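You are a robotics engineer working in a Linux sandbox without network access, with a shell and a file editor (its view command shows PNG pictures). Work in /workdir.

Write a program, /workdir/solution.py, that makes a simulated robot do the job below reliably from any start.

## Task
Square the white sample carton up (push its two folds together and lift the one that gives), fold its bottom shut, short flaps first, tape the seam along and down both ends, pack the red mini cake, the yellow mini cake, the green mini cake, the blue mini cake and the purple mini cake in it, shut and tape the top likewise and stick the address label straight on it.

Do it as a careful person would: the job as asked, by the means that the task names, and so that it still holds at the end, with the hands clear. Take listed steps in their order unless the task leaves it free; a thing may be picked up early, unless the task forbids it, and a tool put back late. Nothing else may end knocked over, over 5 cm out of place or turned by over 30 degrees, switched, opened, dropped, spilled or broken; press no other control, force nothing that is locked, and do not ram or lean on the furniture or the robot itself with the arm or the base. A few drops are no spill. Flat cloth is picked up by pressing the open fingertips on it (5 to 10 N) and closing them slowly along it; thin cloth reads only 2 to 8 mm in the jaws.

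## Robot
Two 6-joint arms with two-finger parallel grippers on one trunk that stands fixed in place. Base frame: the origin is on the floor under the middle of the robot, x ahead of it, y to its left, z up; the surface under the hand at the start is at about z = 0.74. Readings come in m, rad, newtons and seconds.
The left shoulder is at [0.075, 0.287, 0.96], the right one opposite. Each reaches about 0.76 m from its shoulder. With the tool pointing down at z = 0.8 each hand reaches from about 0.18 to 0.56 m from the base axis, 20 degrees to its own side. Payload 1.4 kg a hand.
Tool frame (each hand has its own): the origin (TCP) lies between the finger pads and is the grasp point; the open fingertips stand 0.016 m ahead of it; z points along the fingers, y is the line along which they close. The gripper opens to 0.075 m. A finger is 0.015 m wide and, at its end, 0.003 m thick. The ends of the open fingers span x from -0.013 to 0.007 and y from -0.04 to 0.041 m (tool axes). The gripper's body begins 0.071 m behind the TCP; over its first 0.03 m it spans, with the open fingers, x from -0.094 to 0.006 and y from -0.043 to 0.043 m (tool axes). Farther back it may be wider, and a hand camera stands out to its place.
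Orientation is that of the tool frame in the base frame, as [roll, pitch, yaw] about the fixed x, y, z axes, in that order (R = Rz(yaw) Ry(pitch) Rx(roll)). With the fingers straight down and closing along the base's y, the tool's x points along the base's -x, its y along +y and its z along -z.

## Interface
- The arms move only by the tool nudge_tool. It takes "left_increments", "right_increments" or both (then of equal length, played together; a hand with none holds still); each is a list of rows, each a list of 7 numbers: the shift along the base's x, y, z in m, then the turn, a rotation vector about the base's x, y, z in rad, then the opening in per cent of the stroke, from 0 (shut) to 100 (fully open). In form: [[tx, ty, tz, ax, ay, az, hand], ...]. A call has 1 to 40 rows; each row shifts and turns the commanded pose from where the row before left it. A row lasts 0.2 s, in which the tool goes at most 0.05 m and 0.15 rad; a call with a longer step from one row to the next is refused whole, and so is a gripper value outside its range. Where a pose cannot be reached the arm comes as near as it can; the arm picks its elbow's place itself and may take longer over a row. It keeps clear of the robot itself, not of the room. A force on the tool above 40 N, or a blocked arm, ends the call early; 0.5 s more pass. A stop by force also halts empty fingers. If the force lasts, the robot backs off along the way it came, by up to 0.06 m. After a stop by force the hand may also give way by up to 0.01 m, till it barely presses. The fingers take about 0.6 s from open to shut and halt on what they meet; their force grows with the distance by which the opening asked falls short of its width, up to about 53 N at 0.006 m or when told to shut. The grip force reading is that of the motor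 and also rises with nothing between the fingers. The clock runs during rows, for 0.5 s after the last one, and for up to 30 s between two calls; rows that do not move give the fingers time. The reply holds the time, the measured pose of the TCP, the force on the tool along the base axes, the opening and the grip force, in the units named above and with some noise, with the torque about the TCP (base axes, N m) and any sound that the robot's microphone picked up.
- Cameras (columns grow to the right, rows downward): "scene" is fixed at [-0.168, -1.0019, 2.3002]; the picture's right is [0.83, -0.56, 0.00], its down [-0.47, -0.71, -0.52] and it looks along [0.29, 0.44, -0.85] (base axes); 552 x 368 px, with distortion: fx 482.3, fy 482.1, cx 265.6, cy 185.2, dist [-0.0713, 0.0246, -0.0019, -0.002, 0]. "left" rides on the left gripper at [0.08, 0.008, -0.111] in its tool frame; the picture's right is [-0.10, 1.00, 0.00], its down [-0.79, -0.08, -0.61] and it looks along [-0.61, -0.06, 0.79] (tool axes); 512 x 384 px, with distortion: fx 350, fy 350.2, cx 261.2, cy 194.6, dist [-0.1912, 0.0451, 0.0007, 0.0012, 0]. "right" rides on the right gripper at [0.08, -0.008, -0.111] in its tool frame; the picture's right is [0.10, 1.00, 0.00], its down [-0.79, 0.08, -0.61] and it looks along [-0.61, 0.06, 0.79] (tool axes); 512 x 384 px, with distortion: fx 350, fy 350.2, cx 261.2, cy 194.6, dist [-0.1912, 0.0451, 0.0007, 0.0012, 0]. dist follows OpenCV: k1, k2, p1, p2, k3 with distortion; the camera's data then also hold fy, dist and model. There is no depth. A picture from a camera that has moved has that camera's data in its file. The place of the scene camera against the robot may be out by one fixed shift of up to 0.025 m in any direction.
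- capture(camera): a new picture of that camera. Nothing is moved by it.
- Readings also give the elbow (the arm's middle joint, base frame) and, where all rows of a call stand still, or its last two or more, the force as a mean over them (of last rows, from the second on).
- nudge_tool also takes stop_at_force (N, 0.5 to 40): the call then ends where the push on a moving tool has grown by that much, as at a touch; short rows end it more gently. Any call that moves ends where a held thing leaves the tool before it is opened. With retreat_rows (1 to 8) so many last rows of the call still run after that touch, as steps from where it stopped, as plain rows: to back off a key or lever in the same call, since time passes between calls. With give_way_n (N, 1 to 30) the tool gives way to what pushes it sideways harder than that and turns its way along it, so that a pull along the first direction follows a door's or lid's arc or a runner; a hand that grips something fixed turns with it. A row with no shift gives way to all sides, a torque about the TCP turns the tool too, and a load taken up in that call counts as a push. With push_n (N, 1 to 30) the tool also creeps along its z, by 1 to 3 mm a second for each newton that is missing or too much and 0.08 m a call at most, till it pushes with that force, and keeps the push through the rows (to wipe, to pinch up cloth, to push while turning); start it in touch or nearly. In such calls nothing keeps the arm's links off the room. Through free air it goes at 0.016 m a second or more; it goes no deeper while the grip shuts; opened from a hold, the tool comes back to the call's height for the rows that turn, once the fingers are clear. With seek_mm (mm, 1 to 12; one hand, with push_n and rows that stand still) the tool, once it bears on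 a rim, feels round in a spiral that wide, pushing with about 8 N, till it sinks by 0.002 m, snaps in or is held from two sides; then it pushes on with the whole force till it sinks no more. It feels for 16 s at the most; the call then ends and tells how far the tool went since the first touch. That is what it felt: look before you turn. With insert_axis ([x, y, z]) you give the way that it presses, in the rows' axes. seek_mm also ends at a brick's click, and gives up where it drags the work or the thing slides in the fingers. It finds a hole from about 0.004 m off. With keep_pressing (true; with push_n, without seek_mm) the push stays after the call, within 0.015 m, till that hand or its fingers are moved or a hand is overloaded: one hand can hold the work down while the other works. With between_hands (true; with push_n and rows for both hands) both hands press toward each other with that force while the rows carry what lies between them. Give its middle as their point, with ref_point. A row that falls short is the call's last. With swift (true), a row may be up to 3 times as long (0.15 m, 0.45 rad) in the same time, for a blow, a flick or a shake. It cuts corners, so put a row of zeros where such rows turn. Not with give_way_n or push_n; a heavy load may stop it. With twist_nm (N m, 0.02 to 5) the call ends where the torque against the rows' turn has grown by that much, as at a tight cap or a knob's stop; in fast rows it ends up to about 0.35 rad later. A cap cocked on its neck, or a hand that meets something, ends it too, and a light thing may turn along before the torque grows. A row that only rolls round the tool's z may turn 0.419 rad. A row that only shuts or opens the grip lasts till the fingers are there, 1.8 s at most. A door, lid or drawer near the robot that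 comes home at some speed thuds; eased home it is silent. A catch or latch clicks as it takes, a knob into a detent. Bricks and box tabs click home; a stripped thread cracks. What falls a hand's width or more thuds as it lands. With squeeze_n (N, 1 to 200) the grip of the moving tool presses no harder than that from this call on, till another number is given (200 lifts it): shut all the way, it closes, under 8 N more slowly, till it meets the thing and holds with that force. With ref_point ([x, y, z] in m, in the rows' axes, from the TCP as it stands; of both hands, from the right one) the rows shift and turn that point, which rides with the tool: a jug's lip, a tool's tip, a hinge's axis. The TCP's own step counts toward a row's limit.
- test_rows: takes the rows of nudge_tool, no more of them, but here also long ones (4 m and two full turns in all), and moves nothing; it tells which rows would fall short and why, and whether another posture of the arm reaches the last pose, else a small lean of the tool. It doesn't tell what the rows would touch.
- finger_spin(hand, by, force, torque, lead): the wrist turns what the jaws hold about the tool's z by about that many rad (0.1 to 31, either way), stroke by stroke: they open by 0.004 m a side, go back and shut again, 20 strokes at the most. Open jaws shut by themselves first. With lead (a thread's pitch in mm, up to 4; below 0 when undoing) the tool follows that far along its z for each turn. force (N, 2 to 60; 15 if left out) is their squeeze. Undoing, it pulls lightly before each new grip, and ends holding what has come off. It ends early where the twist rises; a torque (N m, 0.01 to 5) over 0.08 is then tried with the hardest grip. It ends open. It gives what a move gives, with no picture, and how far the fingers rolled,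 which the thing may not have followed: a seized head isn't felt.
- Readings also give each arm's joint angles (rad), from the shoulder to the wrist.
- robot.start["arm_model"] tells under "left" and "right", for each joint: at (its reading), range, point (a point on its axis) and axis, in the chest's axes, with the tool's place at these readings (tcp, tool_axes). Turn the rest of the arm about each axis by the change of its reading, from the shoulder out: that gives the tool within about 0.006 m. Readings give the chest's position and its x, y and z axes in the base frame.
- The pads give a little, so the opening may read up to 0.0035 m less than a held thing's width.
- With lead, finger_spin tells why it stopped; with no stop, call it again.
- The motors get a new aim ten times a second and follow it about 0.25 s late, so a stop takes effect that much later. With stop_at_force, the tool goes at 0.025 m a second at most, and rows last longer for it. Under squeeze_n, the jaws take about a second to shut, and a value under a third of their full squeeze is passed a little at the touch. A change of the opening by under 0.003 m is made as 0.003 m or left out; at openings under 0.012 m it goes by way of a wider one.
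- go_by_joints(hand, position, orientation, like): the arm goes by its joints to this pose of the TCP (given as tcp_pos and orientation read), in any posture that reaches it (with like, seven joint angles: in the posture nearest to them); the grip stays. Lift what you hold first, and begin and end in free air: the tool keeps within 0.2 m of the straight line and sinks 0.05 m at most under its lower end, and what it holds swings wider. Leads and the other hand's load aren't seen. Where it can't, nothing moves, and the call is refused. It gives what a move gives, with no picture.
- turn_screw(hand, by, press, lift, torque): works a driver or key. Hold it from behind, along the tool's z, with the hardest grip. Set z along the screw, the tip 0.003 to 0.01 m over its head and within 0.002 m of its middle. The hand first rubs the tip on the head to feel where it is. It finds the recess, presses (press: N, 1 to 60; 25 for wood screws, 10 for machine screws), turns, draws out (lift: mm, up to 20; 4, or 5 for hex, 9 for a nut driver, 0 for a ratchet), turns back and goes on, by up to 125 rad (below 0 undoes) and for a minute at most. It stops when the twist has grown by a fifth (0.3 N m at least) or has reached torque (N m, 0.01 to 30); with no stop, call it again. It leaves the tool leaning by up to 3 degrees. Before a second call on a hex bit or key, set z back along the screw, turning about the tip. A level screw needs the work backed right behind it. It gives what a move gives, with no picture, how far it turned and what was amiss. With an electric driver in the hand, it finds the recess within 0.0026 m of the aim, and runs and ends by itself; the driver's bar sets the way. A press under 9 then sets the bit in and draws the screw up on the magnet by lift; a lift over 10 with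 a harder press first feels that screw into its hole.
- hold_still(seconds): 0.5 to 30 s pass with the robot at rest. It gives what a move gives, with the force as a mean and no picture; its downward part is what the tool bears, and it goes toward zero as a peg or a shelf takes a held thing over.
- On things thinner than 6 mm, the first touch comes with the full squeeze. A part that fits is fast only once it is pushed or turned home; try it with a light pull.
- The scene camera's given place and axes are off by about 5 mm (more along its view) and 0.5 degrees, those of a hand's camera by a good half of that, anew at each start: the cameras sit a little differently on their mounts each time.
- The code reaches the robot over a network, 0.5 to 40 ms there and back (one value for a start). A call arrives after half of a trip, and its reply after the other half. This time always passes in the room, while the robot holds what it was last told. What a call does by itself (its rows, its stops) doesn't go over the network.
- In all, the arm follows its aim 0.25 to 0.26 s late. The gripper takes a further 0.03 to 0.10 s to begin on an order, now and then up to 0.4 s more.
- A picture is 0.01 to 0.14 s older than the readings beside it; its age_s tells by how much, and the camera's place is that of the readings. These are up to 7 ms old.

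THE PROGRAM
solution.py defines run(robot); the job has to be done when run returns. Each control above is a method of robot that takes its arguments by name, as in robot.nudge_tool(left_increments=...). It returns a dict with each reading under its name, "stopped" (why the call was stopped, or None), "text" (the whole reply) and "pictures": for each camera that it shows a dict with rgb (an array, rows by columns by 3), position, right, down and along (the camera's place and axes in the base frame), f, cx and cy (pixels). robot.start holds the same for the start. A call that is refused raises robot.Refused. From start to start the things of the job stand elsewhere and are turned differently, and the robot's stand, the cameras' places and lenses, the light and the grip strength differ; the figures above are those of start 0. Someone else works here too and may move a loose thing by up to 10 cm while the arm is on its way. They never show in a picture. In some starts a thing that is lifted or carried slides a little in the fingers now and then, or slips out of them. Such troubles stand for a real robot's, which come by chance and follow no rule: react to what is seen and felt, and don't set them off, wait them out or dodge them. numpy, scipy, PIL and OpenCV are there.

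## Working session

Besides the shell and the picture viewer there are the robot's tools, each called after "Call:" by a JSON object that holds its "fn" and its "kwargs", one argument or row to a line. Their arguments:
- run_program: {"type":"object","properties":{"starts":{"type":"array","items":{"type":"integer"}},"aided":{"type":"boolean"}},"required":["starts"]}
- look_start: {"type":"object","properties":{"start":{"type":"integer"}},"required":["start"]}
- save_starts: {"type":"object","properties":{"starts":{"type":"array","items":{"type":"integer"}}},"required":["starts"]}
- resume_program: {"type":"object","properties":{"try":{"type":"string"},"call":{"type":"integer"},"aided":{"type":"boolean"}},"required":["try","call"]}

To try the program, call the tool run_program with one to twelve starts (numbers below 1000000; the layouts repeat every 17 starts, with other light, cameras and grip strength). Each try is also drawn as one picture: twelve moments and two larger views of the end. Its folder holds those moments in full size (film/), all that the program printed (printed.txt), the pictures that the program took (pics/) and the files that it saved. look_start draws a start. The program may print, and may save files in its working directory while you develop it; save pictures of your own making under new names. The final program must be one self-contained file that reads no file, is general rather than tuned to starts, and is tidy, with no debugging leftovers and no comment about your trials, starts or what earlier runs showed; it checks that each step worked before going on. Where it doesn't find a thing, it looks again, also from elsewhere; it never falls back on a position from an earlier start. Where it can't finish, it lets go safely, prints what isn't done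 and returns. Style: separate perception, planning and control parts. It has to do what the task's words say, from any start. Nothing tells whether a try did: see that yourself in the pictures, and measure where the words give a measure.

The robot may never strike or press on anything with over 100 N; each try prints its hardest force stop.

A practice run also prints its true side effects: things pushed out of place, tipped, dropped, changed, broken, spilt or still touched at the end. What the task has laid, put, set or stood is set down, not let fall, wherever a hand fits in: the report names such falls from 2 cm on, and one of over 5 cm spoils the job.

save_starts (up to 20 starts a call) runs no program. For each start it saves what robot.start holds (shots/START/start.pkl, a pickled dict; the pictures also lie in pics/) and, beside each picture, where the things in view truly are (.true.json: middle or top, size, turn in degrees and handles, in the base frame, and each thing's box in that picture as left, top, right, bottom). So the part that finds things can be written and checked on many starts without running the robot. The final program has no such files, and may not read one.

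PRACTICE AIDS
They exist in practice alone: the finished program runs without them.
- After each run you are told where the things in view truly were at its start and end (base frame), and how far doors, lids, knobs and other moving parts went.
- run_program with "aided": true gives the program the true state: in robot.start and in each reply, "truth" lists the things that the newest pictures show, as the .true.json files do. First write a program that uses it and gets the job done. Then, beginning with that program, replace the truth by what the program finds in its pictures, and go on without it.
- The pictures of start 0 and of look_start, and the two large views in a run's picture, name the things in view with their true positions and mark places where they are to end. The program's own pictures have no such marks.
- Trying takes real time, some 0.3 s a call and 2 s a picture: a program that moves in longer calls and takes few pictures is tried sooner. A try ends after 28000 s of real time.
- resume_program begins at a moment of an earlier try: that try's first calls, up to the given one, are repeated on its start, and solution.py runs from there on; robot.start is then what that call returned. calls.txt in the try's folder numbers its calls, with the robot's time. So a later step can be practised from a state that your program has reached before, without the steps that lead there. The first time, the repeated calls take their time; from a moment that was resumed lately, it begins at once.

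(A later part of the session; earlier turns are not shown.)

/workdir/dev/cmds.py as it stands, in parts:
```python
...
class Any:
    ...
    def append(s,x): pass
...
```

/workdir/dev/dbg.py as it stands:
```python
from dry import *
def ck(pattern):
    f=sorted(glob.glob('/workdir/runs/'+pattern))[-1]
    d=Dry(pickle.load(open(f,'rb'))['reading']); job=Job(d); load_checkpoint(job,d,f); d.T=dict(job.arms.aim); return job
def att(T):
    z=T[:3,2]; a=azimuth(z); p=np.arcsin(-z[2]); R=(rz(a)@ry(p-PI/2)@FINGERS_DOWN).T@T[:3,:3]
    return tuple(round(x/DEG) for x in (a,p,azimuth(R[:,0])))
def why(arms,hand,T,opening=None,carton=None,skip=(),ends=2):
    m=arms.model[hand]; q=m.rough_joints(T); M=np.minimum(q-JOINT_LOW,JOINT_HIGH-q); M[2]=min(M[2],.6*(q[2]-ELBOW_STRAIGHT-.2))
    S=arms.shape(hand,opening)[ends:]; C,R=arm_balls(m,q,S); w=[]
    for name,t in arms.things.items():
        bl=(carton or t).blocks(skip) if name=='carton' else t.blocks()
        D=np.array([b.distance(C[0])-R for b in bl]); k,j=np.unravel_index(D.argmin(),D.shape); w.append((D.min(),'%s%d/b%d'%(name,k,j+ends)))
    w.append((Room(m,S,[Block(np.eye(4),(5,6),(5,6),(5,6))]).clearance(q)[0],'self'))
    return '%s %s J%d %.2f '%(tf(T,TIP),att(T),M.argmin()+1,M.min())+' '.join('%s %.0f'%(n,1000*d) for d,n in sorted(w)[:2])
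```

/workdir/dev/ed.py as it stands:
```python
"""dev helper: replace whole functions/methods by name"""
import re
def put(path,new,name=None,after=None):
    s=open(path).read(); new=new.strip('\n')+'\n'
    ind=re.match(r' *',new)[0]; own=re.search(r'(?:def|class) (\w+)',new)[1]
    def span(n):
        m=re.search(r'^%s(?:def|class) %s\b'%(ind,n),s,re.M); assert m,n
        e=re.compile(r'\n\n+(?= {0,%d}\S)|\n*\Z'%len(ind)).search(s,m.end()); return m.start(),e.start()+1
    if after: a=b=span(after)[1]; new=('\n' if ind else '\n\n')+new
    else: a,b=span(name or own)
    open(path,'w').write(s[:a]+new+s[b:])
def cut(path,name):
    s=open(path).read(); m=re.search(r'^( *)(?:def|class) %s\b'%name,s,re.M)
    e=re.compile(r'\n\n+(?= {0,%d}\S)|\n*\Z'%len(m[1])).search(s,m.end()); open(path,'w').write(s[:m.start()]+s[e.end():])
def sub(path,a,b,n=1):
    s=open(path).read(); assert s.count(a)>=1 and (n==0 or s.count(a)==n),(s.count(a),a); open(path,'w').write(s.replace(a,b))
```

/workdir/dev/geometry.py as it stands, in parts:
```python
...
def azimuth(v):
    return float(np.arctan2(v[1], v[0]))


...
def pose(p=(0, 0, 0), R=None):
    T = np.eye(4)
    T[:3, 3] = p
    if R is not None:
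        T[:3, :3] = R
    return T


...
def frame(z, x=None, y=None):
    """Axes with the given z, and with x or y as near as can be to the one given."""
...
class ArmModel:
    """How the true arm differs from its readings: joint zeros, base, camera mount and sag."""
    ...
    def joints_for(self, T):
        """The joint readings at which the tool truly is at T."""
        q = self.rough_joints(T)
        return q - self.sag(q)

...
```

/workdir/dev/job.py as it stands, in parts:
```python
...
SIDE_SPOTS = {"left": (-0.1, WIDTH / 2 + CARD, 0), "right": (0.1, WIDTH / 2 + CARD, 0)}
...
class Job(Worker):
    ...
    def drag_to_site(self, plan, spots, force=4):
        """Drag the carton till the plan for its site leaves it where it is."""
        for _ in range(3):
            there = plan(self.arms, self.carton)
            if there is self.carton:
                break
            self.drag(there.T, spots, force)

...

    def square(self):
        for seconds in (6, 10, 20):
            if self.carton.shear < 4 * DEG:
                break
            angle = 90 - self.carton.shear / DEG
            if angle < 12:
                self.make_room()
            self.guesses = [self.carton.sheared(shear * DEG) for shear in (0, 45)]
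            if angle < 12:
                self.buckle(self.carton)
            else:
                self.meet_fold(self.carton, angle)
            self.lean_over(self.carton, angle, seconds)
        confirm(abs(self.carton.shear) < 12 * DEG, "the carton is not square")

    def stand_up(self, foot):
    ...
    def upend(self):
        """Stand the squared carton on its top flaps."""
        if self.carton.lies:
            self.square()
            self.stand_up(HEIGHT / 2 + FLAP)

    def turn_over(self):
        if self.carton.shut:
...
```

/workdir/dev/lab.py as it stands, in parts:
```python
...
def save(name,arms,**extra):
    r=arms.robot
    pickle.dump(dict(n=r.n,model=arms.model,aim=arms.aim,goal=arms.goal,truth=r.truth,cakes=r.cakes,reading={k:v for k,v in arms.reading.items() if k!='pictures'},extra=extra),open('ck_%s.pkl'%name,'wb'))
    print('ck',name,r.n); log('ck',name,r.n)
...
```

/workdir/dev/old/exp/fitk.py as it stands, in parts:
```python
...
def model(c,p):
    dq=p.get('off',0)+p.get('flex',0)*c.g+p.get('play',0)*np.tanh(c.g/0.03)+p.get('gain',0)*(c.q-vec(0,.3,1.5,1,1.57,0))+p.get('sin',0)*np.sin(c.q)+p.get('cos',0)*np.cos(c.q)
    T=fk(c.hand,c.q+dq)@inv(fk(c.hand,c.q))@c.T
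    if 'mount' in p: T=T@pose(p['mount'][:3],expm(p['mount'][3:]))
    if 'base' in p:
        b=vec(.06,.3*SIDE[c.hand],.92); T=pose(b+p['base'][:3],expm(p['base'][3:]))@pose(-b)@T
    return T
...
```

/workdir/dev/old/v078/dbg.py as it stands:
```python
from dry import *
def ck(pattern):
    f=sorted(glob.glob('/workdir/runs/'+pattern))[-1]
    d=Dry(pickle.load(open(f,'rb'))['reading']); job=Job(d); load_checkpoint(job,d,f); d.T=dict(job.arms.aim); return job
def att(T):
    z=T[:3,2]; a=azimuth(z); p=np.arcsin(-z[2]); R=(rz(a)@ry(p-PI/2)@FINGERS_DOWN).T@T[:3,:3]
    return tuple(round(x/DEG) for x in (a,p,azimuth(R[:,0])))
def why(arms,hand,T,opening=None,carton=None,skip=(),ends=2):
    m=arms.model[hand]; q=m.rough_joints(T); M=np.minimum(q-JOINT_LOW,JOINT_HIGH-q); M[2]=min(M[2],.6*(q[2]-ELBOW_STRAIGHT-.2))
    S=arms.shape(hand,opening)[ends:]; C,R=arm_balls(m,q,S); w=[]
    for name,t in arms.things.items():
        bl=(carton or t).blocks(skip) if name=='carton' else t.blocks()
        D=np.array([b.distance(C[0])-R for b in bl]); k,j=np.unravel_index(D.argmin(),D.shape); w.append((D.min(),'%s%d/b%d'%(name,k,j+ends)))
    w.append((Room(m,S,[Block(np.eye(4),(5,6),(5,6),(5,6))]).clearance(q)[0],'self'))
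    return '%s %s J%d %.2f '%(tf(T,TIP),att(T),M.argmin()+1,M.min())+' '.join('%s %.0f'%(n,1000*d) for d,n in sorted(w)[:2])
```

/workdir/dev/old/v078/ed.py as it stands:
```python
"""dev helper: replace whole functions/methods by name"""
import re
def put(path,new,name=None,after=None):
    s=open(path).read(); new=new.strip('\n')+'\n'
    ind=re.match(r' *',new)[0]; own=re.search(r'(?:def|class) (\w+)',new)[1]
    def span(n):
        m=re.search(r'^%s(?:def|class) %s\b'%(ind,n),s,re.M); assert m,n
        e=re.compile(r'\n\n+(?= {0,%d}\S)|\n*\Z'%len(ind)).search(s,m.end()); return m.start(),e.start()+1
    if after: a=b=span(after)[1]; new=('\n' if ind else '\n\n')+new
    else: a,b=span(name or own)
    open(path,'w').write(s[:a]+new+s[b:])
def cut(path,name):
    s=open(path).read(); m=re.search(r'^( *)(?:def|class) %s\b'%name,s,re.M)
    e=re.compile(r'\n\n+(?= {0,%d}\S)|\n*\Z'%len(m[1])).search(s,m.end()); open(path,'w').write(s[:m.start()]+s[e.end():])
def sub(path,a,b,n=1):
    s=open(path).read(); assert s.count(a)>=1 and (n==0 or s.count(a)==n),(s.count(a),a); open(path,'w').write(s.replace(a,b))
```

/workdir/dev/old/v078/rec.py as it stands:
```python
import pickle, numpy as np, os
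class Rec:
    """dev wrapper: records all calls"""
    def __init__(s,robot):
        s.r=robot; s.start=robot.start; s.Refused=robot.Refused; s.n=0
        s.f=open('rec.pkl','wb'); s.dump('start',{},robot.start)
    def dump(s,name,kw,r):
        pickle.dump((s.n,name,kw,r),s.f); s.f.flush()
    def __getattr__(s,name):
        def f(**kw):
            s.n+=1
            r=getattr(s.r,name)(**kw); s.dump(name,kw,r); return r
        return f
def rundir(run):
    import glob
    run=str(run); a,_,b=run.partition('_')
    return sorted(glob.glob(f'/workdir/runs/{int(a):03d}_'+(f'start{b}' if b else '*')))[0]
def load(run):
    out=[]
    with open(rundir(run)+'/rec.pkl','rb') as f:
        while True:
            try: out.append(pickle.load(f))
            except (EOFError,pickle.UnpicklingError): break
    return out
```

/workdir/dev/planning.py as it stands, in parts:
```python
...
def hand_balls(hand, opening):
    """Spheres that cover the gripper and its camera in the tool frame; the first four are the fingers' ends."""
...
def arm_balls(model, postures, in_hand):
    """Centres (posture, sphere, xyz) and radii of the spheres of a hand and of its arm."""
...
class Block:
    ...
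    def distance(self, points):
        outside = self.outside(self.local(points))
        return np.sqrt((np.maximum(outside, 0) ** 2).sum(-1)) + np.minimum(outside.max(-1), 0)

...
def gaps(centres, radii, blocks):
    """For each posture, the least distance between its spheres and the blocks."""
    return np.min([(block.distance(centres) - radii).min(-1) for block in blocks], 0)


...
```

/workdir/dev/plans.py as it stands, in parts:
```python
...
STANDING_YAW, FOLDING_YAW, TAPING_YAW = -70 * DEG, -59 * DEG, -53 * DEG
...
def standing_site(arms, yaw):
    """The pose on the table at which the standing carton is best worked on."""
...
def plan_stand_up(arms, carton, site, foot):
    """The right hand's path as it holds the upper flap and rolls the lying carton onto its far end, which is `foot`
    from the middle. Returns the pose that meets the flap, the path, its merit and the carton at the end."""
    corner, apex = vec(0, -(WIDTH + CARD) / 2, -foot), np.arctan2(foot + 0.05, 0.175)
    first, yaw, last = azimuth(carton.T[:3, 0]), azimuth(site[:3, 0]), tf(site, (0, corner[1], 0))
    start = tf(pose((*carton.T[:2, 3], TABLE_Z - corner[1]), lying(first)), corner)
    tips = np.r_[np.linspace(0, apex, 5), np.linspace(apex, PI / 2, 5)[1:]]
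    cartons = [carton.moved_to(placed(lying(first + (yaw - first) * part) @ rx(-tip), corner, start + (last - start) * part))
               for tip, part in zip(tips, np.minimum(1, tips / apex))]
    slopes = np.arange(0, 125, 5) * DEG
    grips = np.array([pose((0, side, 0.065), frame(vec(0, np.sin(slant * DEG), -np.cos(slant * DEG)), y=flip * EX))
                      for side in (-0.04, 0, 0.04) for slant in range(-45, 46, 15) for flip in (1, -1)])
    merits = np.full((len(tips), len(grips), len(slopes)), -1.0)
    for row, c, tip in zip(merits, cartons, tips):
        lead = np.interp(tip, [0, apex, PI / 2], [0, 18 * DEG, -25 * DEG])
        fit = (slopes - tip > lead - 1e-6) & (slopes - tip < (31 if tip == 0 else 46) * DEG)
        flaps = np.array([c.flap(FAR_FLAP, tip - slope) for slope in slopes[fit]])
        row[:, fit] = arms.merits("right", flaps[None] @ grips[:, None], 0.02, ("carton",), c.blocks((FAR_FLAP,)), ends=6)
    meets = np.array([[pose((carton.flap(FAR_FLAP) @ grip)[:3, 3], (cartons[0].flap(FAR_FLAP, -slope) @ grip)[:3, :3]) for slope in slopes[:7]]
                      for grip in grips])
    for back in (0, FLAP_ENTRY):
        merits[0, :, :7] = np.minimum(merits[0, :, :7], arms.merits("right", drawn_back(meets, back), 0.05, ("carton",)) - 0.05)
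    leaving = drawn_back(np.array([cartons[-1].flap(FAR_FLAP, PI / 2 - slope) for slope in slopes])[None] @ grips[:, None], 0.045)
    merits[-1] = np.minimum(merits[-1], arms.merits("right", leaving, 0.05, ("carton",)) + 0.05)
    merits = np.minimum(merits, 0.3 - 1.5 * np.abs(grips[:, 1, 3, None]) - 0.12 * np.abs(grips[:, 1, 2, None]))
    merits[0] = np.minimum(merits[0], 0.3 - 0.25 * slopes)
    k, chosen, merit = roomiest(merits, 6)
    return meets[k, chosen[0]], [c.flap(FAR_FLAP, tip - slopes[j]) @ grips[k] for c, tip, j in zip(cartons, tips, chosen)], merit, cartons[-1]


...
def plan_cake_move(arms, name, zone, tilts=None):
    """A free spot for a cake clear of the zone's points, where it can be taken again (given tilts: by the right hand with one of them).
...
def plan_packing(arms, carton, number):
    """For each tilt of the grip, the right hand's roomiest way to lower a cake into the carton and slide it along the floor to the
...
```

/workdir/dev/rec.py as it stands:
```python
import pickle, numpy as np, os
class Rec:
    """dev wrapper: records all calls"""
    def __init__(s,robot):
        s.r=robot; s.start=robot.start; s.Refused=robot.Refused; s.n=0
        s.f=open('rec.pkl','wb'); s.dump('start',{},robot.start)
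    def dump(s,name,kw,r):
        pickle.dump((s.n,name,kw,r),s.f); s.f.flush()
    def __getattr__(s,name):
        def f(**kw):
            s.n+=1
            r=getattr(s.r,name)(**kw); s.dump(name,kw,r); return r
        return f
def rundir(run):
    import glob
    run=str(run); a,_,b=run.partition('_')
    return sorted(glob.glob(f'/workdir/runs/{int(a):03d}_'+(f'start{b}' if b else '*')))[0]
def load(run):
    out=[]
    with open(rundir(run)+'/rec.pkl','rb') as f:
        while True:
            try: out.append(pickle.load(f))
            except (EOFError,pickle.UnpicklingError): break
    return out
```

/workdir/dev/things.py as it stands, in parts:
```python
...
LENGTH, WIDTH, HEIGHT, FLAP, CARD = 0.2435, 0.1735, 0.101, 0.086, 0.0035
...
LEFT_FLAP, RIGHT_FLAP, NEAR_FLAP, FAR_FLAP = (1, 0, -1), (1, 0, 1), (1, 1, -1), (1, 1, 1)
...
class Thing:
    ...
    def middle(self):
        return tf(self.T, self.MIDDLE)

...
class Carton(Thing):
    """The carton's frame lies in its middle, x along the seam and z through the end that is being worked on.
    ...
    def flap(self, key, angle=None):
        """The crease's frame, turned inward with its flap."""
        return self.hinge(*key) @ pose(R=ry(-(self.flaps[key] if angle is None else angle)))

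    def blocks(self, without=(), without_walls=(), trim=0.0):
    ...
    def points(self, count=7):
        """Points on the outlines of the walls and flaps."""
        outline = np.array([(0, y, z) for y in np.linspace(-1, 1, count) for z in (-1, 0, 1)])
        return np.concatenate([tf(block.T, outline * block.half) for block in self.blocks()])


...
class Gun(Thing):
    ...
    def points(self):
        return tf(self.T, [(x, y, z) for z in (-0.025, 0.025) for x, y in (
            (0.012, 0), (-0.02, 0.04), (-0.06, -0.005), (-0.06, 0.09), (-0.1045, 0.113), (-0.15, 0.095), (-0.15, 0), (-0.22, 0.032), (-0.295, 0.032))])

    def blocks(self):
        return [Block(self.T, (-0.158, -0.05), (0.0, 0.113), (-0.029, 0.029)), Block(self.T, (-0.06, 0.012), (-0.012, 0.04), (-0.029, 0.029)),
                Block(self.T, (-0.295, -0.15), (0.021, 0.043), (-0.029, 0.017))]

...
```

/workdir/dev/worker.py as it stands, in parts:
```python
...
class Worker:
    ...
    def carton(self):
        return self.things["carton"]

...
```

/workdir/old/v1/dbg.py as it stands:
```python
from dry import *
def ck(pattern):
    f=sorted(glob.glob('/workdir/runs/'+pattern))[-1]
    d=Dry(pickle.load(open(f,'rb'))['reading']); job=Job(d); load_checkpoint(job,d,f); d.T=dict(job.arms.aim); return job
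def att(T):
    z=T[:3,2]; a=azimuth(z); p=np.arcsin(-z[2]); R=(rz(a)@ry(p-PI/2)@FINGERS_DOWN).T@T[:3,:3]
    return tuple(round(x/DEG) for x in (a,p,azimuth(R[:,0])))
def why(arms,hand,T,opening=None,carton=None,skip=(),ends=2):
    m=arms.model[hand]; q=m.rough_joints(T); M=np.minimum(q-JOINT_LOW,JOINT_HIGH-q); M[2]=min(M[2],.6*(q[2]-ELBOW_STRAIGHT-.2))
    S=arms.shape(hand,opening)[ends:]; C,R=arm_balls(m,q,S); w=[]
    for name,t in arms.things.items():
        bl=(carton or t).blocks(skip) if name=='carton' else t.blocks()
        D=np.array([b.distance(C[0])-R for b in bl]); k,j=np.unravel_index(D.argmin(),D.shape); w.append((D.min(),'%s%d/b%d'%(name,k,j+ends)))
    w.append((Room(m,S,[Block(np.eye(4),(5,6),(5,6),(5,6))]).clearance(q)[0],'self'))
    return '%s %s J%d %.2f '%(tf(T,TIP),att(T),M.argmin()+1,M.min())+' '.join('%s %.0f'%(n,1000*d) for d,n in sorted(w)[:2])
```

```bash
cd /workdir/dev; export OMP_NUM_THREADS=1 OPENBLAS_NUM_THREADS=1; cat > /tmp/a.py <<'E'
from dbg import *
job=ck('087_start295/ck_464*'); a=job.arms
paths,setting=plan_packing(a,job.carton,3); enough=min(.09,setting.max()-.02)
hand,tilt,T=plan_cake_move(a,'blue',job.carton.points(),setting>enough)
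print(hand,tilt,why(a,hand,T,.075), gaps(*arm_balls(ArmModel(hand),a.model[hand].joints_for(T),hand_balls(hand,.05)),TRUNK))
E
./py /tmp/a.py; grep -v "heard: rip" ../runs/087_start289/log.txt | sed -n 1,40p | cut -c1-260
```

```text
left 2 [ 0.299 -0.082  0.755] (-60, 60, 0) J3 0.89 carton7/b20 19 table0/b2 25 [0.049]
MISFIT 0.36
FOUND gun [ 0.4  -0.65] [4 8 0.9] carton [ 0.33 -0.31] [3 4 0.5] feeder [ 0.57 -0.05] [-1 4 -0.9] red [0.3  0.28] [0 1 0.0] yellow [0.26 0.04] [1 3 0.0] green [ 0.38 -0.05] [0 4 0.0] blue [0.44 0.17] [-2 3 0.0] purple [0.33 0.13] [0 3 0.0]
DONE 51 survey t=41 real=214 cpu=38
THING 54 green off -1 -2 0.0 like 0.93 ERR -1 2 0.0
LIFT 58 left green width 0.0538
SEE 73 drag at [ 0.367 -0.243  0.745] yaw -85.0 z[-1.   -0.09  0.  ] shear 88.0 LRNF 0 0 0 0 / 0 0 0 0 off -8 -8 -5.0 like 1.00 ERR 3 3 0.7 z-3 sh0.0 fl 0 0 0 0
SEE 81 drag at [ 0.373 -0.232  0.745] yaw -79.2 z[-0.98 -0.19  0.  ] shear 88.0 LRNF 0 0 0 0 / 0 0 0 0 off -2 3 0.8 like 1.00 ERR 3 4 0.7 z-3 sh0.0 fl 0 0 0 0
THING 85 yellow off 0 2 0.0 like 0.93 ERR 1 5 0.0
LIFT 88 left yellow width 0.0545
SEE 100 make_room at [ 0.371 -0.232  0.745] yaw -79.6 z[-0.98 -0.18  0.  ] shear 88.0 LRNF 0 0 0 0 / 0 0 0 0 off -2 0 -0.4 like 1.00 ERR 1 4 0.3 z-3 sh0.0 fl 0 0 0 0
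SEE 120 lean_over at [ 0.356 -0.147  0.828] yaw -79.2 z[-0.98 -0.19  0.  ] shear -1.3 LRNF 0 0 2 0 / 0 0 0 0 off 1 -0 0.4 like 0.98 ERR 1 2 0.1 z-0 sh-0.3 fl 0 0 2 0
SEE 128 drag at [ 0.368 -0.173  0.826] yaw -86.2 z[-1.   -0.07  0.  ] shear 13.3 LRNF 6 4 4 0 / 0 0 0 0 off -12 37 13.8 like 0.97 ERR -0 0 0.1 z3 sh-7.0 fl 6 4 4 0
TROUBLE 134 the right hand has missed the flap < upend:174 stand_up:150 confirm:21
RECOVER 135
SEE 152 recover at [ 0.408 -0.228  0.821] yaw -66.0 z[-0.91 -0.41  0.  ] shear 24.0 LRNF 2 2 2 4 / 0 0 0 0 off 39 -55 20.2 like 0.99 ERR 2 4 0.4 z-0 sh-0.0 fl 2 4 1 0
SEE 167 lean_over at [ 0.406 -0.211  0.828] yaw -66.0 z[-0.91 -0.41  0.  ] shear -5.3 LRNF 2 2 -12 6 / 0 0 0 0 off 13 -16 0.0 like 0.98 ERR 3 3 0.7 z-0 sh-1.6 fl 3 3 -13 2
TROUBLE 173 the right hand has missed the flap < upend:174 stand_up:150 confirm:21
RECOVER 174
SEE 189 recover at [ 0.413 -0.22   0.828] yaw -62.2 z[-0.88 -0.47  0.  ] shear -1.3 LRNF -4 0 0 10 / 0 0 0 0 off 7 -8 3.8 like 0.98 ERR 1 3 0.4 z-0 sh-0.5 fl -3 1 -1 0
SEE 200 stand_up at [ 0.401 -0.235  0.877] yaw -70.0 z[ 0. -0.  1.] shear -2.7 LRNF -4 6 0 4 / 0 0 0 0 off -29 -15 0.0 like 0.95 ERR 4 -1 1.1 z0 sh-2.5 fl -3 7 -1 2
DONE 200 upend t=333 real=715 cpu=82
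SEE 212 spread at [ 0.436 -0.214  0.877] yaw -59.0 z[0. 0. 1.] shear 5.3 LRNF 0 -2 -29 -23 / 0 0 0 0 off -4 6 0.0 like 0.92 ERR -2 4 0.1 z0 sh-0.3 fl 1 -1 -1 -1
SEE 230 fold_alone at [ 0.439 -0.214  0.877] yaw -58.6 z[0. 0. 1.] shear 2.7 LRNF 4 58 -29 -25 / 0 0 0 0 off 3 0 0.4 like 0.92 ERR -2 2 -0.1 z0 sh0.4 fl 5 1 -1 -3
SEE 247 crease at [ 0.439 -0.217  0.877] yaw -60.5 z[0. 0. 1.] shear 2.7 LRNF -2 98 -29 -23 / 0 0 0 0 off 0 -3 -1.9 like 0.94 ERR -2 3 -0.1 z0 sh0.4 fl -1 2 -1 -1
SEE 277 fold_far_flap at [ 0.431 -0.221  0.877] yaw -59.4 z[0. 0. 1.] shear 1.3 LRNF 89 92 -29 52 / 0 0 0 0 off -8 -4 1.1 like 0.85 ERR -1 4 -0.3 z0 sh-1.0 fl 3 3 -1 1
SEE 295 fold_alone at [ 0.435 -0.217  0.877] yaw -62.4 z[0. 0. 1.] shear 0.0 LRNF 91 90 54 48 / 0 0 0 0 off 4 4 -3.1 like 0.87 ERR -2 4 -0.5 z0 sh-1.0 fl 3 2 2 3
SEE 305 slide_to at [ 0.442 -0.22   0.877] yaw -54.1 z[0. 0. 1.] shear -1.3 LRNF 89 90 56 50 / 0 0 0 0 off 2 -0 -1.1 like 0.87 ERR -2 3 -0.6 z0 sh-2.2 fl 1 2 4 2
THING 308 gun off -3 -3 0.0 like 0.97 ERR 1 5 0.9
STAYS 0.82
LIFT 314 right gun width 0.0218
SIGHT 319 False False true [ 1.771  0.405 -3.255] gap 0.036
TROUBLE 319 the carton has been moved < close:287 sight_gun:75 sight_gun:296 confirm:21
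RECOVER 320
SEE 339 recover at [ 0.441 -0.22   0.877] yaw -53.4 z[0. 0. 1.] shear 0.0 LRNF 91 90 54 50 / 0 0 0 0 off -1 -0 0.8 like 0.89 ERR -3 3 0.1 z0 sh-0.9 fl 3 2 2 2
THING 342 gun off 6 -8 -0.5 like 0.96 ERR 3 4 -0.5
STAYS 0.78
LIFT 348 right gun width 0.0218
SIGHT 353 False False true [-1.8   -4.841  0.414] gap 0.038
TROUBLE 353 the carton has been moved < close:287 sight_gun:75 sight_gun:296 confirm:21
RECOVER 354
```

```bash
cd /workdir/dev; export OMP_NUM_THREADS=1 OPENBLAS_NUM_THREADS=1; ls ../runs/087_start289/pics | tr '\n' ' ' | cut -c1-1500; cat tr.sh trace.py; ./tr.sh 87_289 120 135 b; ./tr.sh 87_289 167 174 b
```

```text
000_left.json 000_left.png 000_right.json 000_right.png 000_scene.json 000_scene.png 004_left.json 004_left.png 008_left.json 008_left.png 011_left.json 011_left.png 015_left.json 015_left.png 018_left.json 018_left.png 021_left.json 021_left.png 025_left.json 025_left.png 028_left.json 028_left.png 033_right.json 033_right.png 036_right.json 036_right.png 040_right.json 040_right.png 043_right.json 043_right.png 046_right.json 046_right.png 050_right.json 050_right.png 053_right.json 053_right.png 057_right.json 057_right.png 062_left.json 062_left.png 084_left.json 084_left.png 085_right.json 085_right.png 094_left.json 094_left.png 095_right.json 095_right.png 100_left.json 100_left.png 116_left.json 116_left.png 117_right.json 117_right.png 140_left.json 140_left.png 141_right.json 141_right.png 149_left.json 149_left.png 150_right.json 150_right.png 158_scene.json 158_scene.png 171_left.json 171_left.png 172_right.json 172_right.png 175_left.json 175_left.png 176_right.json 176_right.png 192_left.json 192_left.png 193_right.json 193_right.png 201_scene.json 201_scene.png 216_left.json 216_left.png 217_right.json 217_right.png 228_left.json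 228_left.png 229_right.json 229_right.png 242_left.json 242_left.png 243_right.json 243_right.png 261_left.json 261_left.png 262_right.json 262_right.png 279_left.json 279_left.png 280_right.json 280_right.png 312_left.json 312_left.png 313_right.json 313_right.png 331_left.json 331_left.png 332_right.json 332_right.png 342_left.json 3
#!/bin/bash
# tr.sh RUN_S A B [l|r|b]: compact trace
case ${4:-b} in r) H='s/l\*?\[[^]]*\] w[0-9]+ //';; l) H='s/r\*?\[[^]]*\] w[0-9]+ //';; *) H='';; esac
/workdir/dev/py trace.py $1 $2 $3 | sed -E "$H; s/ z\[[^]]*\]//; s/ \/ [-0-9 ]*x\^/ ^/; s/LRNF //; s/yaw //; s/shear /s/; s/0\.([0-9]{2,3})/.\1/g; s/ \^-?0//; s/ 0 0 0 0//; s/ w0//g"
"""python trace.py RUN_START first last : per-call tips and true carton"""
from drive import *
from rec import load, rundir
run,a,b=sys.argv[1],int(sys.argv[2]),int(sys.argv[3])
cks=sorted(glob.glob(rundir(run)+'/ck_[0-9]*.pkl') or glob.glob('/workdir/runs/*_start%s/ck_*survey.pkl'%run.split('_')[1])); d=pickle.load(open(cks[-1],'rb')); M=d['arms']['model']
guess=None; tr={}
for m in M.values(): m.load=(0.,vec(0,0,0))
for n,name,kw,r in load(run):
    now={t['name'].replace('white sample ','').replace('carton ',''):t for t in r.get('truth',[])}; tr.update(now)
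    if not a<=n<=b or name not in('nudge_tool','hold_still'): continue
    s=''
    try:
        c,e=truth_carton({**{k:t for k,t in tr.items() if k=='left wall' and not any(f in now for f in('left wall','right wall'))},**now})
        for k,t in tr.items():
            w=k.split()
            if w[-1]=='flap': c.flaps[(1 if w[1]=='top' else -1,int(w[0] in('front','back')),1 if w[0] in('right','front') else -1)]=t['now']*DEG
        if guess is None: guess=Carton(pose(R=lying(-PI/2) if abs(c.T[2,2])<.7 else rz(-PI/2)))
        guess=c=relabel(c,guess); s=show(c).replace('at ','')+(' x^%.0f'%(np.arcsin(c.T[2,0])/DEG))
    except Exception as e: pass
    out='%d %s %s'%(n,' '.join('%s%s%s w%.0f'%(h[0],'*' if h+'_increments' in kw else '',(tf(M[h].true_pose(np.delete(r[h+'_joint angles'],2)),TIP)*1000).round().astype(int),1000*r[h+'_grip_width']) for h in SIDE),s)
    print(' '.join((out+' '+str(r['stopped'] or '')+' '+str(r.get('heard') or '')).split()).replace('[ ','[').replace(' ]',']'))
121 l*[337 -47 959] r*[373 -247 959] [.356 -.149 .829] -79.3 s-1.0
122 l*[334 -44 914] r*[373 -247 916] [.356 -.149 .829] -79.3 s-0.8
123 l*[398 -114 904] r*[356 -325 910] [.368 -.173 .823] -86.4 s20.3
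124 l*[397 -115 946] r*[355 -326 946] [.368 -.173 .823] -86.4 s20.3
125 l*[306 -32 1012] w75 r*[257 -217 987] w75 [.368 -.173 .824] -86.4 s20.3
126 l[306 -32 1012] w75 r[257 -217 987] w75 [.368 -.173 .824] -86.4 s20.3
129 l*[274 412 1058] w50 r*[233 -217 923] w49 [.368 -.173 .824] -86.3 s20.3
130 l[274 412 1058] w50 r*[256 -257 908] w49 [.39 -.186 .82] -80.4 s29.7 0 -3 0 10
131 l[274 412 1058] w50 r*[259 -258 906] w49 [.392 -.186 .821] -79.5 s28.9 0 -4 0 12
132 l[274 412 1058] w50 r*[266 -254 905] w49 [.395 -.184 .825] -79.5 s27.4 0 -6 0 17
133 l[274 412 1058] w50 r*[266 -253 906] w49 [.396 -.183 .828] -79.4 s26.7 0 -6 0 18
134 l[274 412 1058] w50 r*[272 -254 938] [.407 -.181 .839] -75.3 s21.7 0 -2 0 8
168 l*[275 412 1052] w50 r*[285 -273 921] w49 [.405 -.213 .828] -67.9 s-3.7 -1 -1 1 6
169 l[275 412 1052] w50 r*[320 -302 901] w49 [.425 -.226 .83] -65.7 s6.6 -2 -1 1 27
170 l[275 412 1052] w50 r*[323 -299 899] w49 [.426 -.225 .831] -65.6 s6.0 -2 -1 1 29
171 l[275 412 1052] w50 r*[327 -294 898] w49 [.428 -.222 .832] -65.4 s4.3 -2 -1 1 30
172 l[275 412 1052] w50 r*[327 -293 900] w49 [.429 -.222 .833] -65.0 s4.0 -2 -1 1 30
173 l[275 412 1052] w50 r*[334 -290 942] [.443 -.214 .847] -61.6 s-0.5 -1 -1 1 15
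```

```bash
cd /workdir/dev; cat mont.py; cat pv.py; cd ../runs/087_start289/pics; python3 - <<'E'
from PIL import Image
fs=['149_left','150_right','158_scene','192_left','193_right','201_scene']
W=Image.new('RGB',(512*3,384*2))
for i,f in enumerate(fs):
    im=Image.open(f+'.png').convert('RGB')
    if 'scene' in f: im=im.crop((180,90,400,255)).resize((512,384),Image.LANCZOS)
    W.paste(im,(512*(i%3),384*(i//3)))
W.save('/workdir/tmp/m.png')
E
```

```text
import sys,glob,cv2,numpy as np
# usage: mont.py run pattern cols scale [first last]
from rec import rundir; run=rundir(sys.argv[1])
fs=sorted(glob.glob(run+'/'+sys.argv[2]+'.png')); cols=int(sys.argv[3]); sc=float(sys.argv[4])
if len(sys.argv)>5: fs=fs[int(sys.argv[5]):(int(sys.argv[6]) if len(sys.argv)>6 else None)]
ims=[]
for f in fs:
    im=cv2.imread(f); im=cv2.resize(im,None,fx=sc,fy=sc,interpolation=cv2.INTER_AREA if sc<1 else cv2.INTER_CUBIC)
    cv2.putText(im,f.split('/')[-1][:-4],(3,14),0,0.5,(0,255,255),1); ims.append(im)
H=max(i.shape[0] for i in ims);W=max(i.shape[1] for i in ims)
ims=[np.pad(i,((0,H-i.shape[0]),(0,W-i.shape[1]),(0,0))) for i in ims]
while len(ims)%cols: ims.append(np.zeros_like(ims[0]))
cv2.imwrite('/workdir/tmp/m.png',np.vstack([np.hstack(ims[i:i+cols]) for i in range(0,len(ims),cols)]))
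print(len(fs))
"""perception evaluation helpers"""
from drive import *
import finders as F
def surveys(): return sorted(glob.glob('/workdir/runs/067*/see_052*'))+sorted(glob.glob('/workdir/runs/045*/see_052*'))
@functools.lru_cache(None)
def pal(start):
    d=pickle.load(open(sorted(glob.glob('/workdir/runs/*_start%d/see_0*_things.pkl'%start))[-1],'rb'))
    return {h:Palette([v for v in d['views'] if v.hand==h]) for h in SIDE},d['true']['bench']
def sample(f):
    f=f if f[0]=='/' else sorted(glob.glob('/workdir/runs/'+f))[-1]
    d=pickle.load(open(f,'rb')); P,b=pal(int(f.split('_start')[1].split('/')[0])); A=dict(zip(SIDE,d.get('arms',(None,None))))
    d['ev']=[Evidence(v,P[v.hand],A[OTHER[v.hand]],(lambda p:np.abs(b.inside(p)-.25)<.25) if d['kind']=='carton' else None) for v in d['views'] if v.hand]; return d
def overlay(e,things,cols=((0,255,0),(0,0,255),(255,0,0)),sc=1.):
    im=e.view.rgb[...,::-1].copy(); im[e.known==0,0]=110; im=cv2.resize(im,None,fx=sc,fy=sc,interpolation=cv2.INTER_AREA if sc<1 else cv2.INTER_CUBIC)
    for t,c in zip(things,itertools.cycle(cols)):
        if t is None: continue
        for a,b in (e.view.project(Outline(t,e.view.eye).pieces)+.5)*sc-.5:
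            if min(a.min(),b.min())>-300: cv2.line(im,tuple(((.8*a+.2*b)*16).astype(int).tolist()),tuple(((.2*a+.8*b)*16).astype(int).tolist()),c,1,cv2.LINE_AA,4)
    return im
def sheet(ims,cols):
    ims=list(ims)
    while len(ims)%cols: ims.append(ims[0]*0)
    cv2.imwrite('/workdir/tmp/m.png',np.vstack([np.hstack(ims[i:i+cols]) for i in range(0,len(ims),cols)]))
```

View /workdir/tmp/m.png

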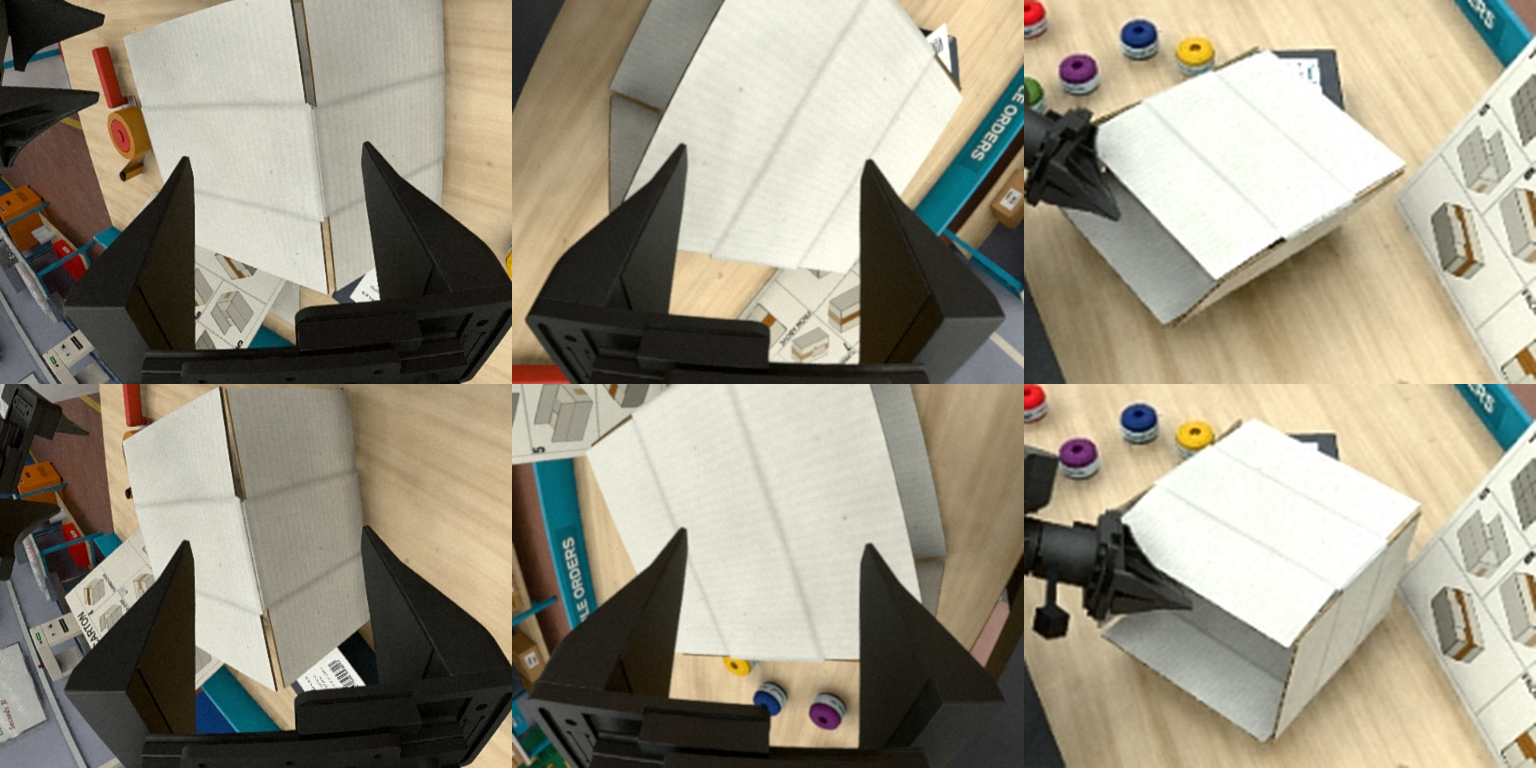

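```bash
cd /workdir/dev; export OMP_NUM_THREADS=1 OPENBLAS_NUM_THREADS=1; cat > /tmp/a.py <<'E'
from dbg import *
c=Carton(np.eye(4))
fl=[b for b in c.blocks() if not any(np.allclose(b.T,x.T) for x in c.blocks((FAR_FLAP,)))]
for slant in range(-45,46,15):
  for flip in (1,-1):
    g=pose((0,0,0.065),frame(vec(0,np.sin(slant*DEG),-np.cos(slant*DEG)),y=flip*EX)); S=hand_balls('right',0.004)[12:]
    print(slant,flip,'%.0f'%(1000*min((b.distance(tf(c.flap(FAR_FLAP)@g,S[:,:3]))-S[:,3]).min() for b in fl)),end=' | ')
  print()
for f in ['087_start289/ck_128*','087_start289/ck_167*','087_start289/ck_189*']:
    job=ck(f); a=job.arms; c=job.carton
    meet,path,m,_=plan_stand_up(a,c,standing_site(a,STANDING_YAW),HEIGHT/2+FLAP); g=inv(c.flap(FAR_FLAP))@meet
    S=hand_balls('right',0.05)[12:]
    print(f,m,g[:3,2],g[:3,3],'body gap %.0f'%(1000*min((b.distance(tf(meet,S[:,:3]))-S[:,3]).min() for b in c.blocks())))
E
./py /tmp/a.py; sed -n 1,110p things.py
```

```text
-45 1 -0 | -45 -1 -22 | 
-30 1 21 | -30 -1 -3 | 
-15 1 47 | -15 -1 24 | 
0 1 47 | 0 -1 47 | 
15 1 24 | 15 -1 47 | 
30 1 -3 | 30 -1 21 | 
45 1 -22 | 45 -1 -0 | 
087_start289/ck_128* 0.016377053356927004 [-0.354 -0.707 -0.612] [ 0.    -0.04   0.065] body gap -18
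087_start289/ck_167* 0.06644453896726234 [-0.416 -0.707 -0.572] [ 0.    -0.04   0.065] body gap -17
087_start289/ck_189* 0.05817106809721852 [-0.643  0.    -0.766] [ 0.    -0.04   0.065] body gap 46
from planning import *


# =====================================================================================
# The things of the job
# =====================================================================================
LENGTH, WIDTH, HEIGHT, FLAP, CARD = 0.2435, 0.1735, 0.101, 0.086, 0.0035
SHORT_HEIGHT = HEIGHT - 2 * CARD
END, TOP, FLOOR = (LENGTH + CARD) / 2, (HEIGHT + CARD) / 2, (CARD - SHORT_HEIGHT) / 2
LEFT_FLAP, RIGHT_FLAP, NEAR_FLAP, FAR_FLAP = (1, 0, -1), (1, 0, 1), (1, 1, -1), (1, 1, 1)
LONG_FLAPS, SHORT_FLAPS = (NEAR_FLAP, FAR_FLAP), (LEFT_FLAP, RIGHT_FLAP)
FLAT = 88 * DEG


class Thing:
    """Something on the table. Its blocks keep the arms away; its solids say how it looks.
    SIZE is its extent about its MIDDLE, and TURN how far it has to be turned either way to look for it."""
    MIDDLE, SIZE, TURN = vec(0, 0, 0), 0.1, PI

    def __init__(self, T):
        self.T = T

    @property
    def middle(self):
        return tf(self.T, self.MIDDLE)

    def at(self, x, y, z):
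        return tf(self.T, (x, y, z))

    def moved_to(self, T):
        twin = copy.copy(self)
        twin.T = T
        return twin


class Carton(Thing):
    """The carton's frame lies in its middle, x along the seam and z through the end that is being worked on.
    Flaps are named (end, axis, side); their angles count inward from the wall. Shear is what it lacks of being square."""
    SIZE, TURN = 0.25, 80 * DEG

    def __init__(self, T, flaps=None, shear=0.0):
        super().__init__(T)
        self.shear = shear
        self.flaps = dict(flaps or {(end, axis, side): 0.0 for end in (1, -1) for axis in (0, 1) for side in (1, -1)})

    def folded(self, flaps):
        return Carton(self.T, {**self.flaps, **flaps}, self.shear)

    def closed(self, angle=PI / 2):
        """The carton with level short flaps and the long ones at the angle."""
        return self.folded({key: angle if key in LONG_FLAPS else PI / 2 for key in LONG_FLAPS + SHORT_FLAPS})

    def sheared(self, shear):
        """The carton with another shear; a lying one keeps the wall under it in place."""
        return lying_carton(*footing(self), shear, self.flaps) if self.lies else Carton(self.T, self.flaps, shear)

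    @property
    def lies(self):
        return abs(self.T[2, 2]) < 0.5

    @property
    def shut(self):
        return min(self.flaps[key] for key in LONG_FLAPS) > 75 * DEG

    @property
    def gapes(self):
        """Whether the opening is square and the long flaps lean well away from it."""
        return max(self.flaps[key] for key in LONG_FLAPS) < -12 * DEG and abs(self.shear) < 5 * DEG

    @property
    def gap(self):
        """Where the free edges of the long flaps stand, across the seam."""
        return [key[2] * (WIDTH / 2 - FLAP * np.sin(self.flaps[key])) for key in LONG_FLAPS]

    @property
    def traps_short_flaps(self):
        return min(self.flaps[key] for key in SHORT_FLAPS) > 68 * DEG and self.flaps[FAR_FLAP] > 28 * DEG

    def other_end(self):
        """The same carton with its frame turned to the other end."""
        flaps = {(-end, axis, -side if axis else side): angle for (end, axis, side), angle in self.flaps.items()}
        return Carton(self.T @ pose(R=rx(PI)), flaps, -self.shear)

    def hinge(self, end, axis, side):
        """Frame on a flap's crease: x outward, z along the wall toward the flap."""
        skew = rz(-self.shear)
        if axis:
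            middle, outward = skew[:, 1] * WIDTH / 2 * side + end * HEIGHT / 2 * EZ, side * EY
        else:
            middle, outward = EX * LENGTH / 2 * side + end * SHORT_HEIGHT / 2 * EZ, side * skew[:, 0]
        return self.T @ pose(middle, frame(end * EZ, x=outward))

    def flap(self, key, angle=None):
        """The crease's frame, turned inward with its flap."""
        return self.hinge(*key) @ pose(R=ry(-(self.flaps[key] if angle is None else angle)))

    def blocks(self, without=(), without_walls=(), trim=0.0):
        blocks = []
        for key in self.flaps:
            half, height = (WIDTH, LENGTH)[key[1]] / 2 - trim, (SHORT_HEIGHT, HEIGHT)[key[1]]
            if key[0] == 1 and key not in without_walls:
                blocks.append(Block(self.hinge(*key), (-CARD / 2, CARD / 2), (-half, half), (-height, 0), "white"))
            if key not in without:
                blocks.append(Block(self.flap(key), (-CARD / 2, CARD / 2), (2 * trim - half, half - 2 * trim), (trim, FLAP), "white"))
        return blocks

    def solids(self):
        return self.blocks(trim=0.002)

    def points(self, count=7):
```

```bash
cd /workdir/dev; export OMP_NUM_THREADS=1 OPENBLAS_NUM_THREADS=1; cat > /tmp/a.py <<'E'
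from ed import *
sub('plans.py','''frame(vec(0, np.sin(slant * DEG), -np.cos(slant * DEG)), y=flip * EX))
                      for side in (-0.04, 0, 0.04) for slant in range(-45, 46, 15) for flip in (1, -1)])''','''frame(vec(0, flip * np.sin(slant * DEG), -np.cos(slant * DEG)), y=flip * EX))
                      for side in (-0.04, 0, 0.04) for slant in (-36, -25, -12, 0, 10, 21) for flip in (1, -1)])''')
sub('job.py','''            self.square()
            self.stand_up(HEIGHT / 2 + FLAP)''','''            self.square()
            self.drag_to_site(functools.partial(plan_rising_site, foot=HEIGHT / 2 + FLAP), SIDE_SPOTS)
            self.square(8 * DEG)
            self.stand_up(HEIGHT / 2 + FLAP)''')
sub('job.py','''    def square(self):
        for seconds in (6, 10, 20):
            if self.carton.shear < 4 * DEG:''','''    def square(self, tolerance=4 * DEG):
        for seconds in (6, 10, 20):
            if self.carton.shear < tolerance:''')
E
./py /tmp/a.py; cat > /tmp/a.py <<'E'
from dbg import *
import re
for d in sorted(glob.glob('/workdir/runs/08[5-7]*')):
    L=open(d+'/log.txt').read(); out=[]
    for n,w in re.findall(r'SEE (\d+) (lean_over|lay_down)',L):
        f=glob.glob(d+'/ck_%03d_*'%int(n))
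        if not f: continue
        job=ck(f[0][14:]); a=job.arms; c=job.carton
        if not c.lies or abs(c.shear)>.2: continue
        meet,path,m,_=plan_stand_up(a,c,standing_site(a,STANDING_YAW),HEIGHT/2+FLAP if w=='lean_over' else TOP); g=inv(c.flap(FAR_FLAP))@meet
        out.append('%s %s %.0f m%.2f sl%.0f'%(w[:3],c.middle[:2],azimuth(c.T[:3,0])/DEG,m,np.arcsin(g[1,2])/DEG))
    print(d[-12:],int(d.split('start')[1])%17,*out)
E
./py /tmp/a.py
```

```text
085_start255 0
085_start256 1 lea [ 0.452 -0.146] -95 m0.19 sl-0 lay [ 0.488 -0.217] -74 m0.17 sl10
085_start257 2 lea [ 0.425 -0.23 ] -102 m0.17 sl0 lay [ 0.463 -0.211] -53 m0.21 sl-0
085_start260 5 lea [ 0.429 -0.183] -99 m0.19 sl-0 lay [ 0.554 -0.199] -90 m0.21 sl-0
085_start267 12 lea [ 0.386 -0.176] -86 m0.08 sl-21 lay [ 0.461 -0.288] -79 m0.19 sl10
085_start271 16 lea [ 0.405 -0.25 ] -97 m0.17 sl-21 lay [ 0.495 -0.199] -91 m0.19 sl-0
086_start255 0 lea [ 0.357 -0.158] -82 m-0.09 sl12
086_start257 2 lea [ 0.39  -0.147] -86 m0.11 sl12
086_start267 12 lea [ 0.388 -0.169] -88 m0.12 sl-10
086_start271 16 lea [ 0.405 -0.253] -97 m0.17 sl-21
086_start272 0 lea [ 0.358 -0.148] -79 m-0.05 sl12
086_start274 2 lea [ 0.385 -0.141] -80 m0.09 sl12
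086_start282 10 lea [ 0.391 -0.256] -100 m0.10 sl-21
086_start286 14 lea [ 0.444 -0.149] -89 m0.19 sl-0
087_start289 0 lea [ 0.356 -0.147] -79 m-0.06 sl12 lea [ 0.406 -0.211] -66 m-0.01 sl0
087_start292 3 lea [ 0.402 -0.204] -103 m0.17 sl0 lay [ 0.479 -0.196] -49 m0.21 sl-0
087_start293 4 lea [ 0.411 -0.204] -90 m0.17 sl-21
087_start295 6 lea [ 0.384 -0.158] -101 m0.09 sl-10 lay [ 0.505 -0.186] -49 m0.21 sl-0
087_start296 7 lea [ 0.443 -0.186] -94 m0.19 sl0 lay [ 0.544 -0.287] -85 m0.17 sl-0
087_start297 8 lea [ 0.381 -0.255] -97 m0.08 sl-21 lay [ 0.481 -0.262] -50 m0.21 sl0
087_start298 9 lea [ 0.43  -0.221] -101 m0.17 sl0 lay [ 0.479 -0.226] -54 m0.21 sl-0
087_start300 11 lea [ 0.4  -0.23] -97 m0.19 sl-21 lay [ 0.478 -0.224] -52 m0.21 sl0
087_start302 13 lea [ 0.46  -0.145] -87 m0.19 sl0 lay [ 0.48 -0.2 ] -50 m0.21 sl0
087_start304 15 lea [ 0.374 -0.188] -102 m0.12 sl-21 lay [ 0.464 -0.157] -67 m0.17 sl10
```

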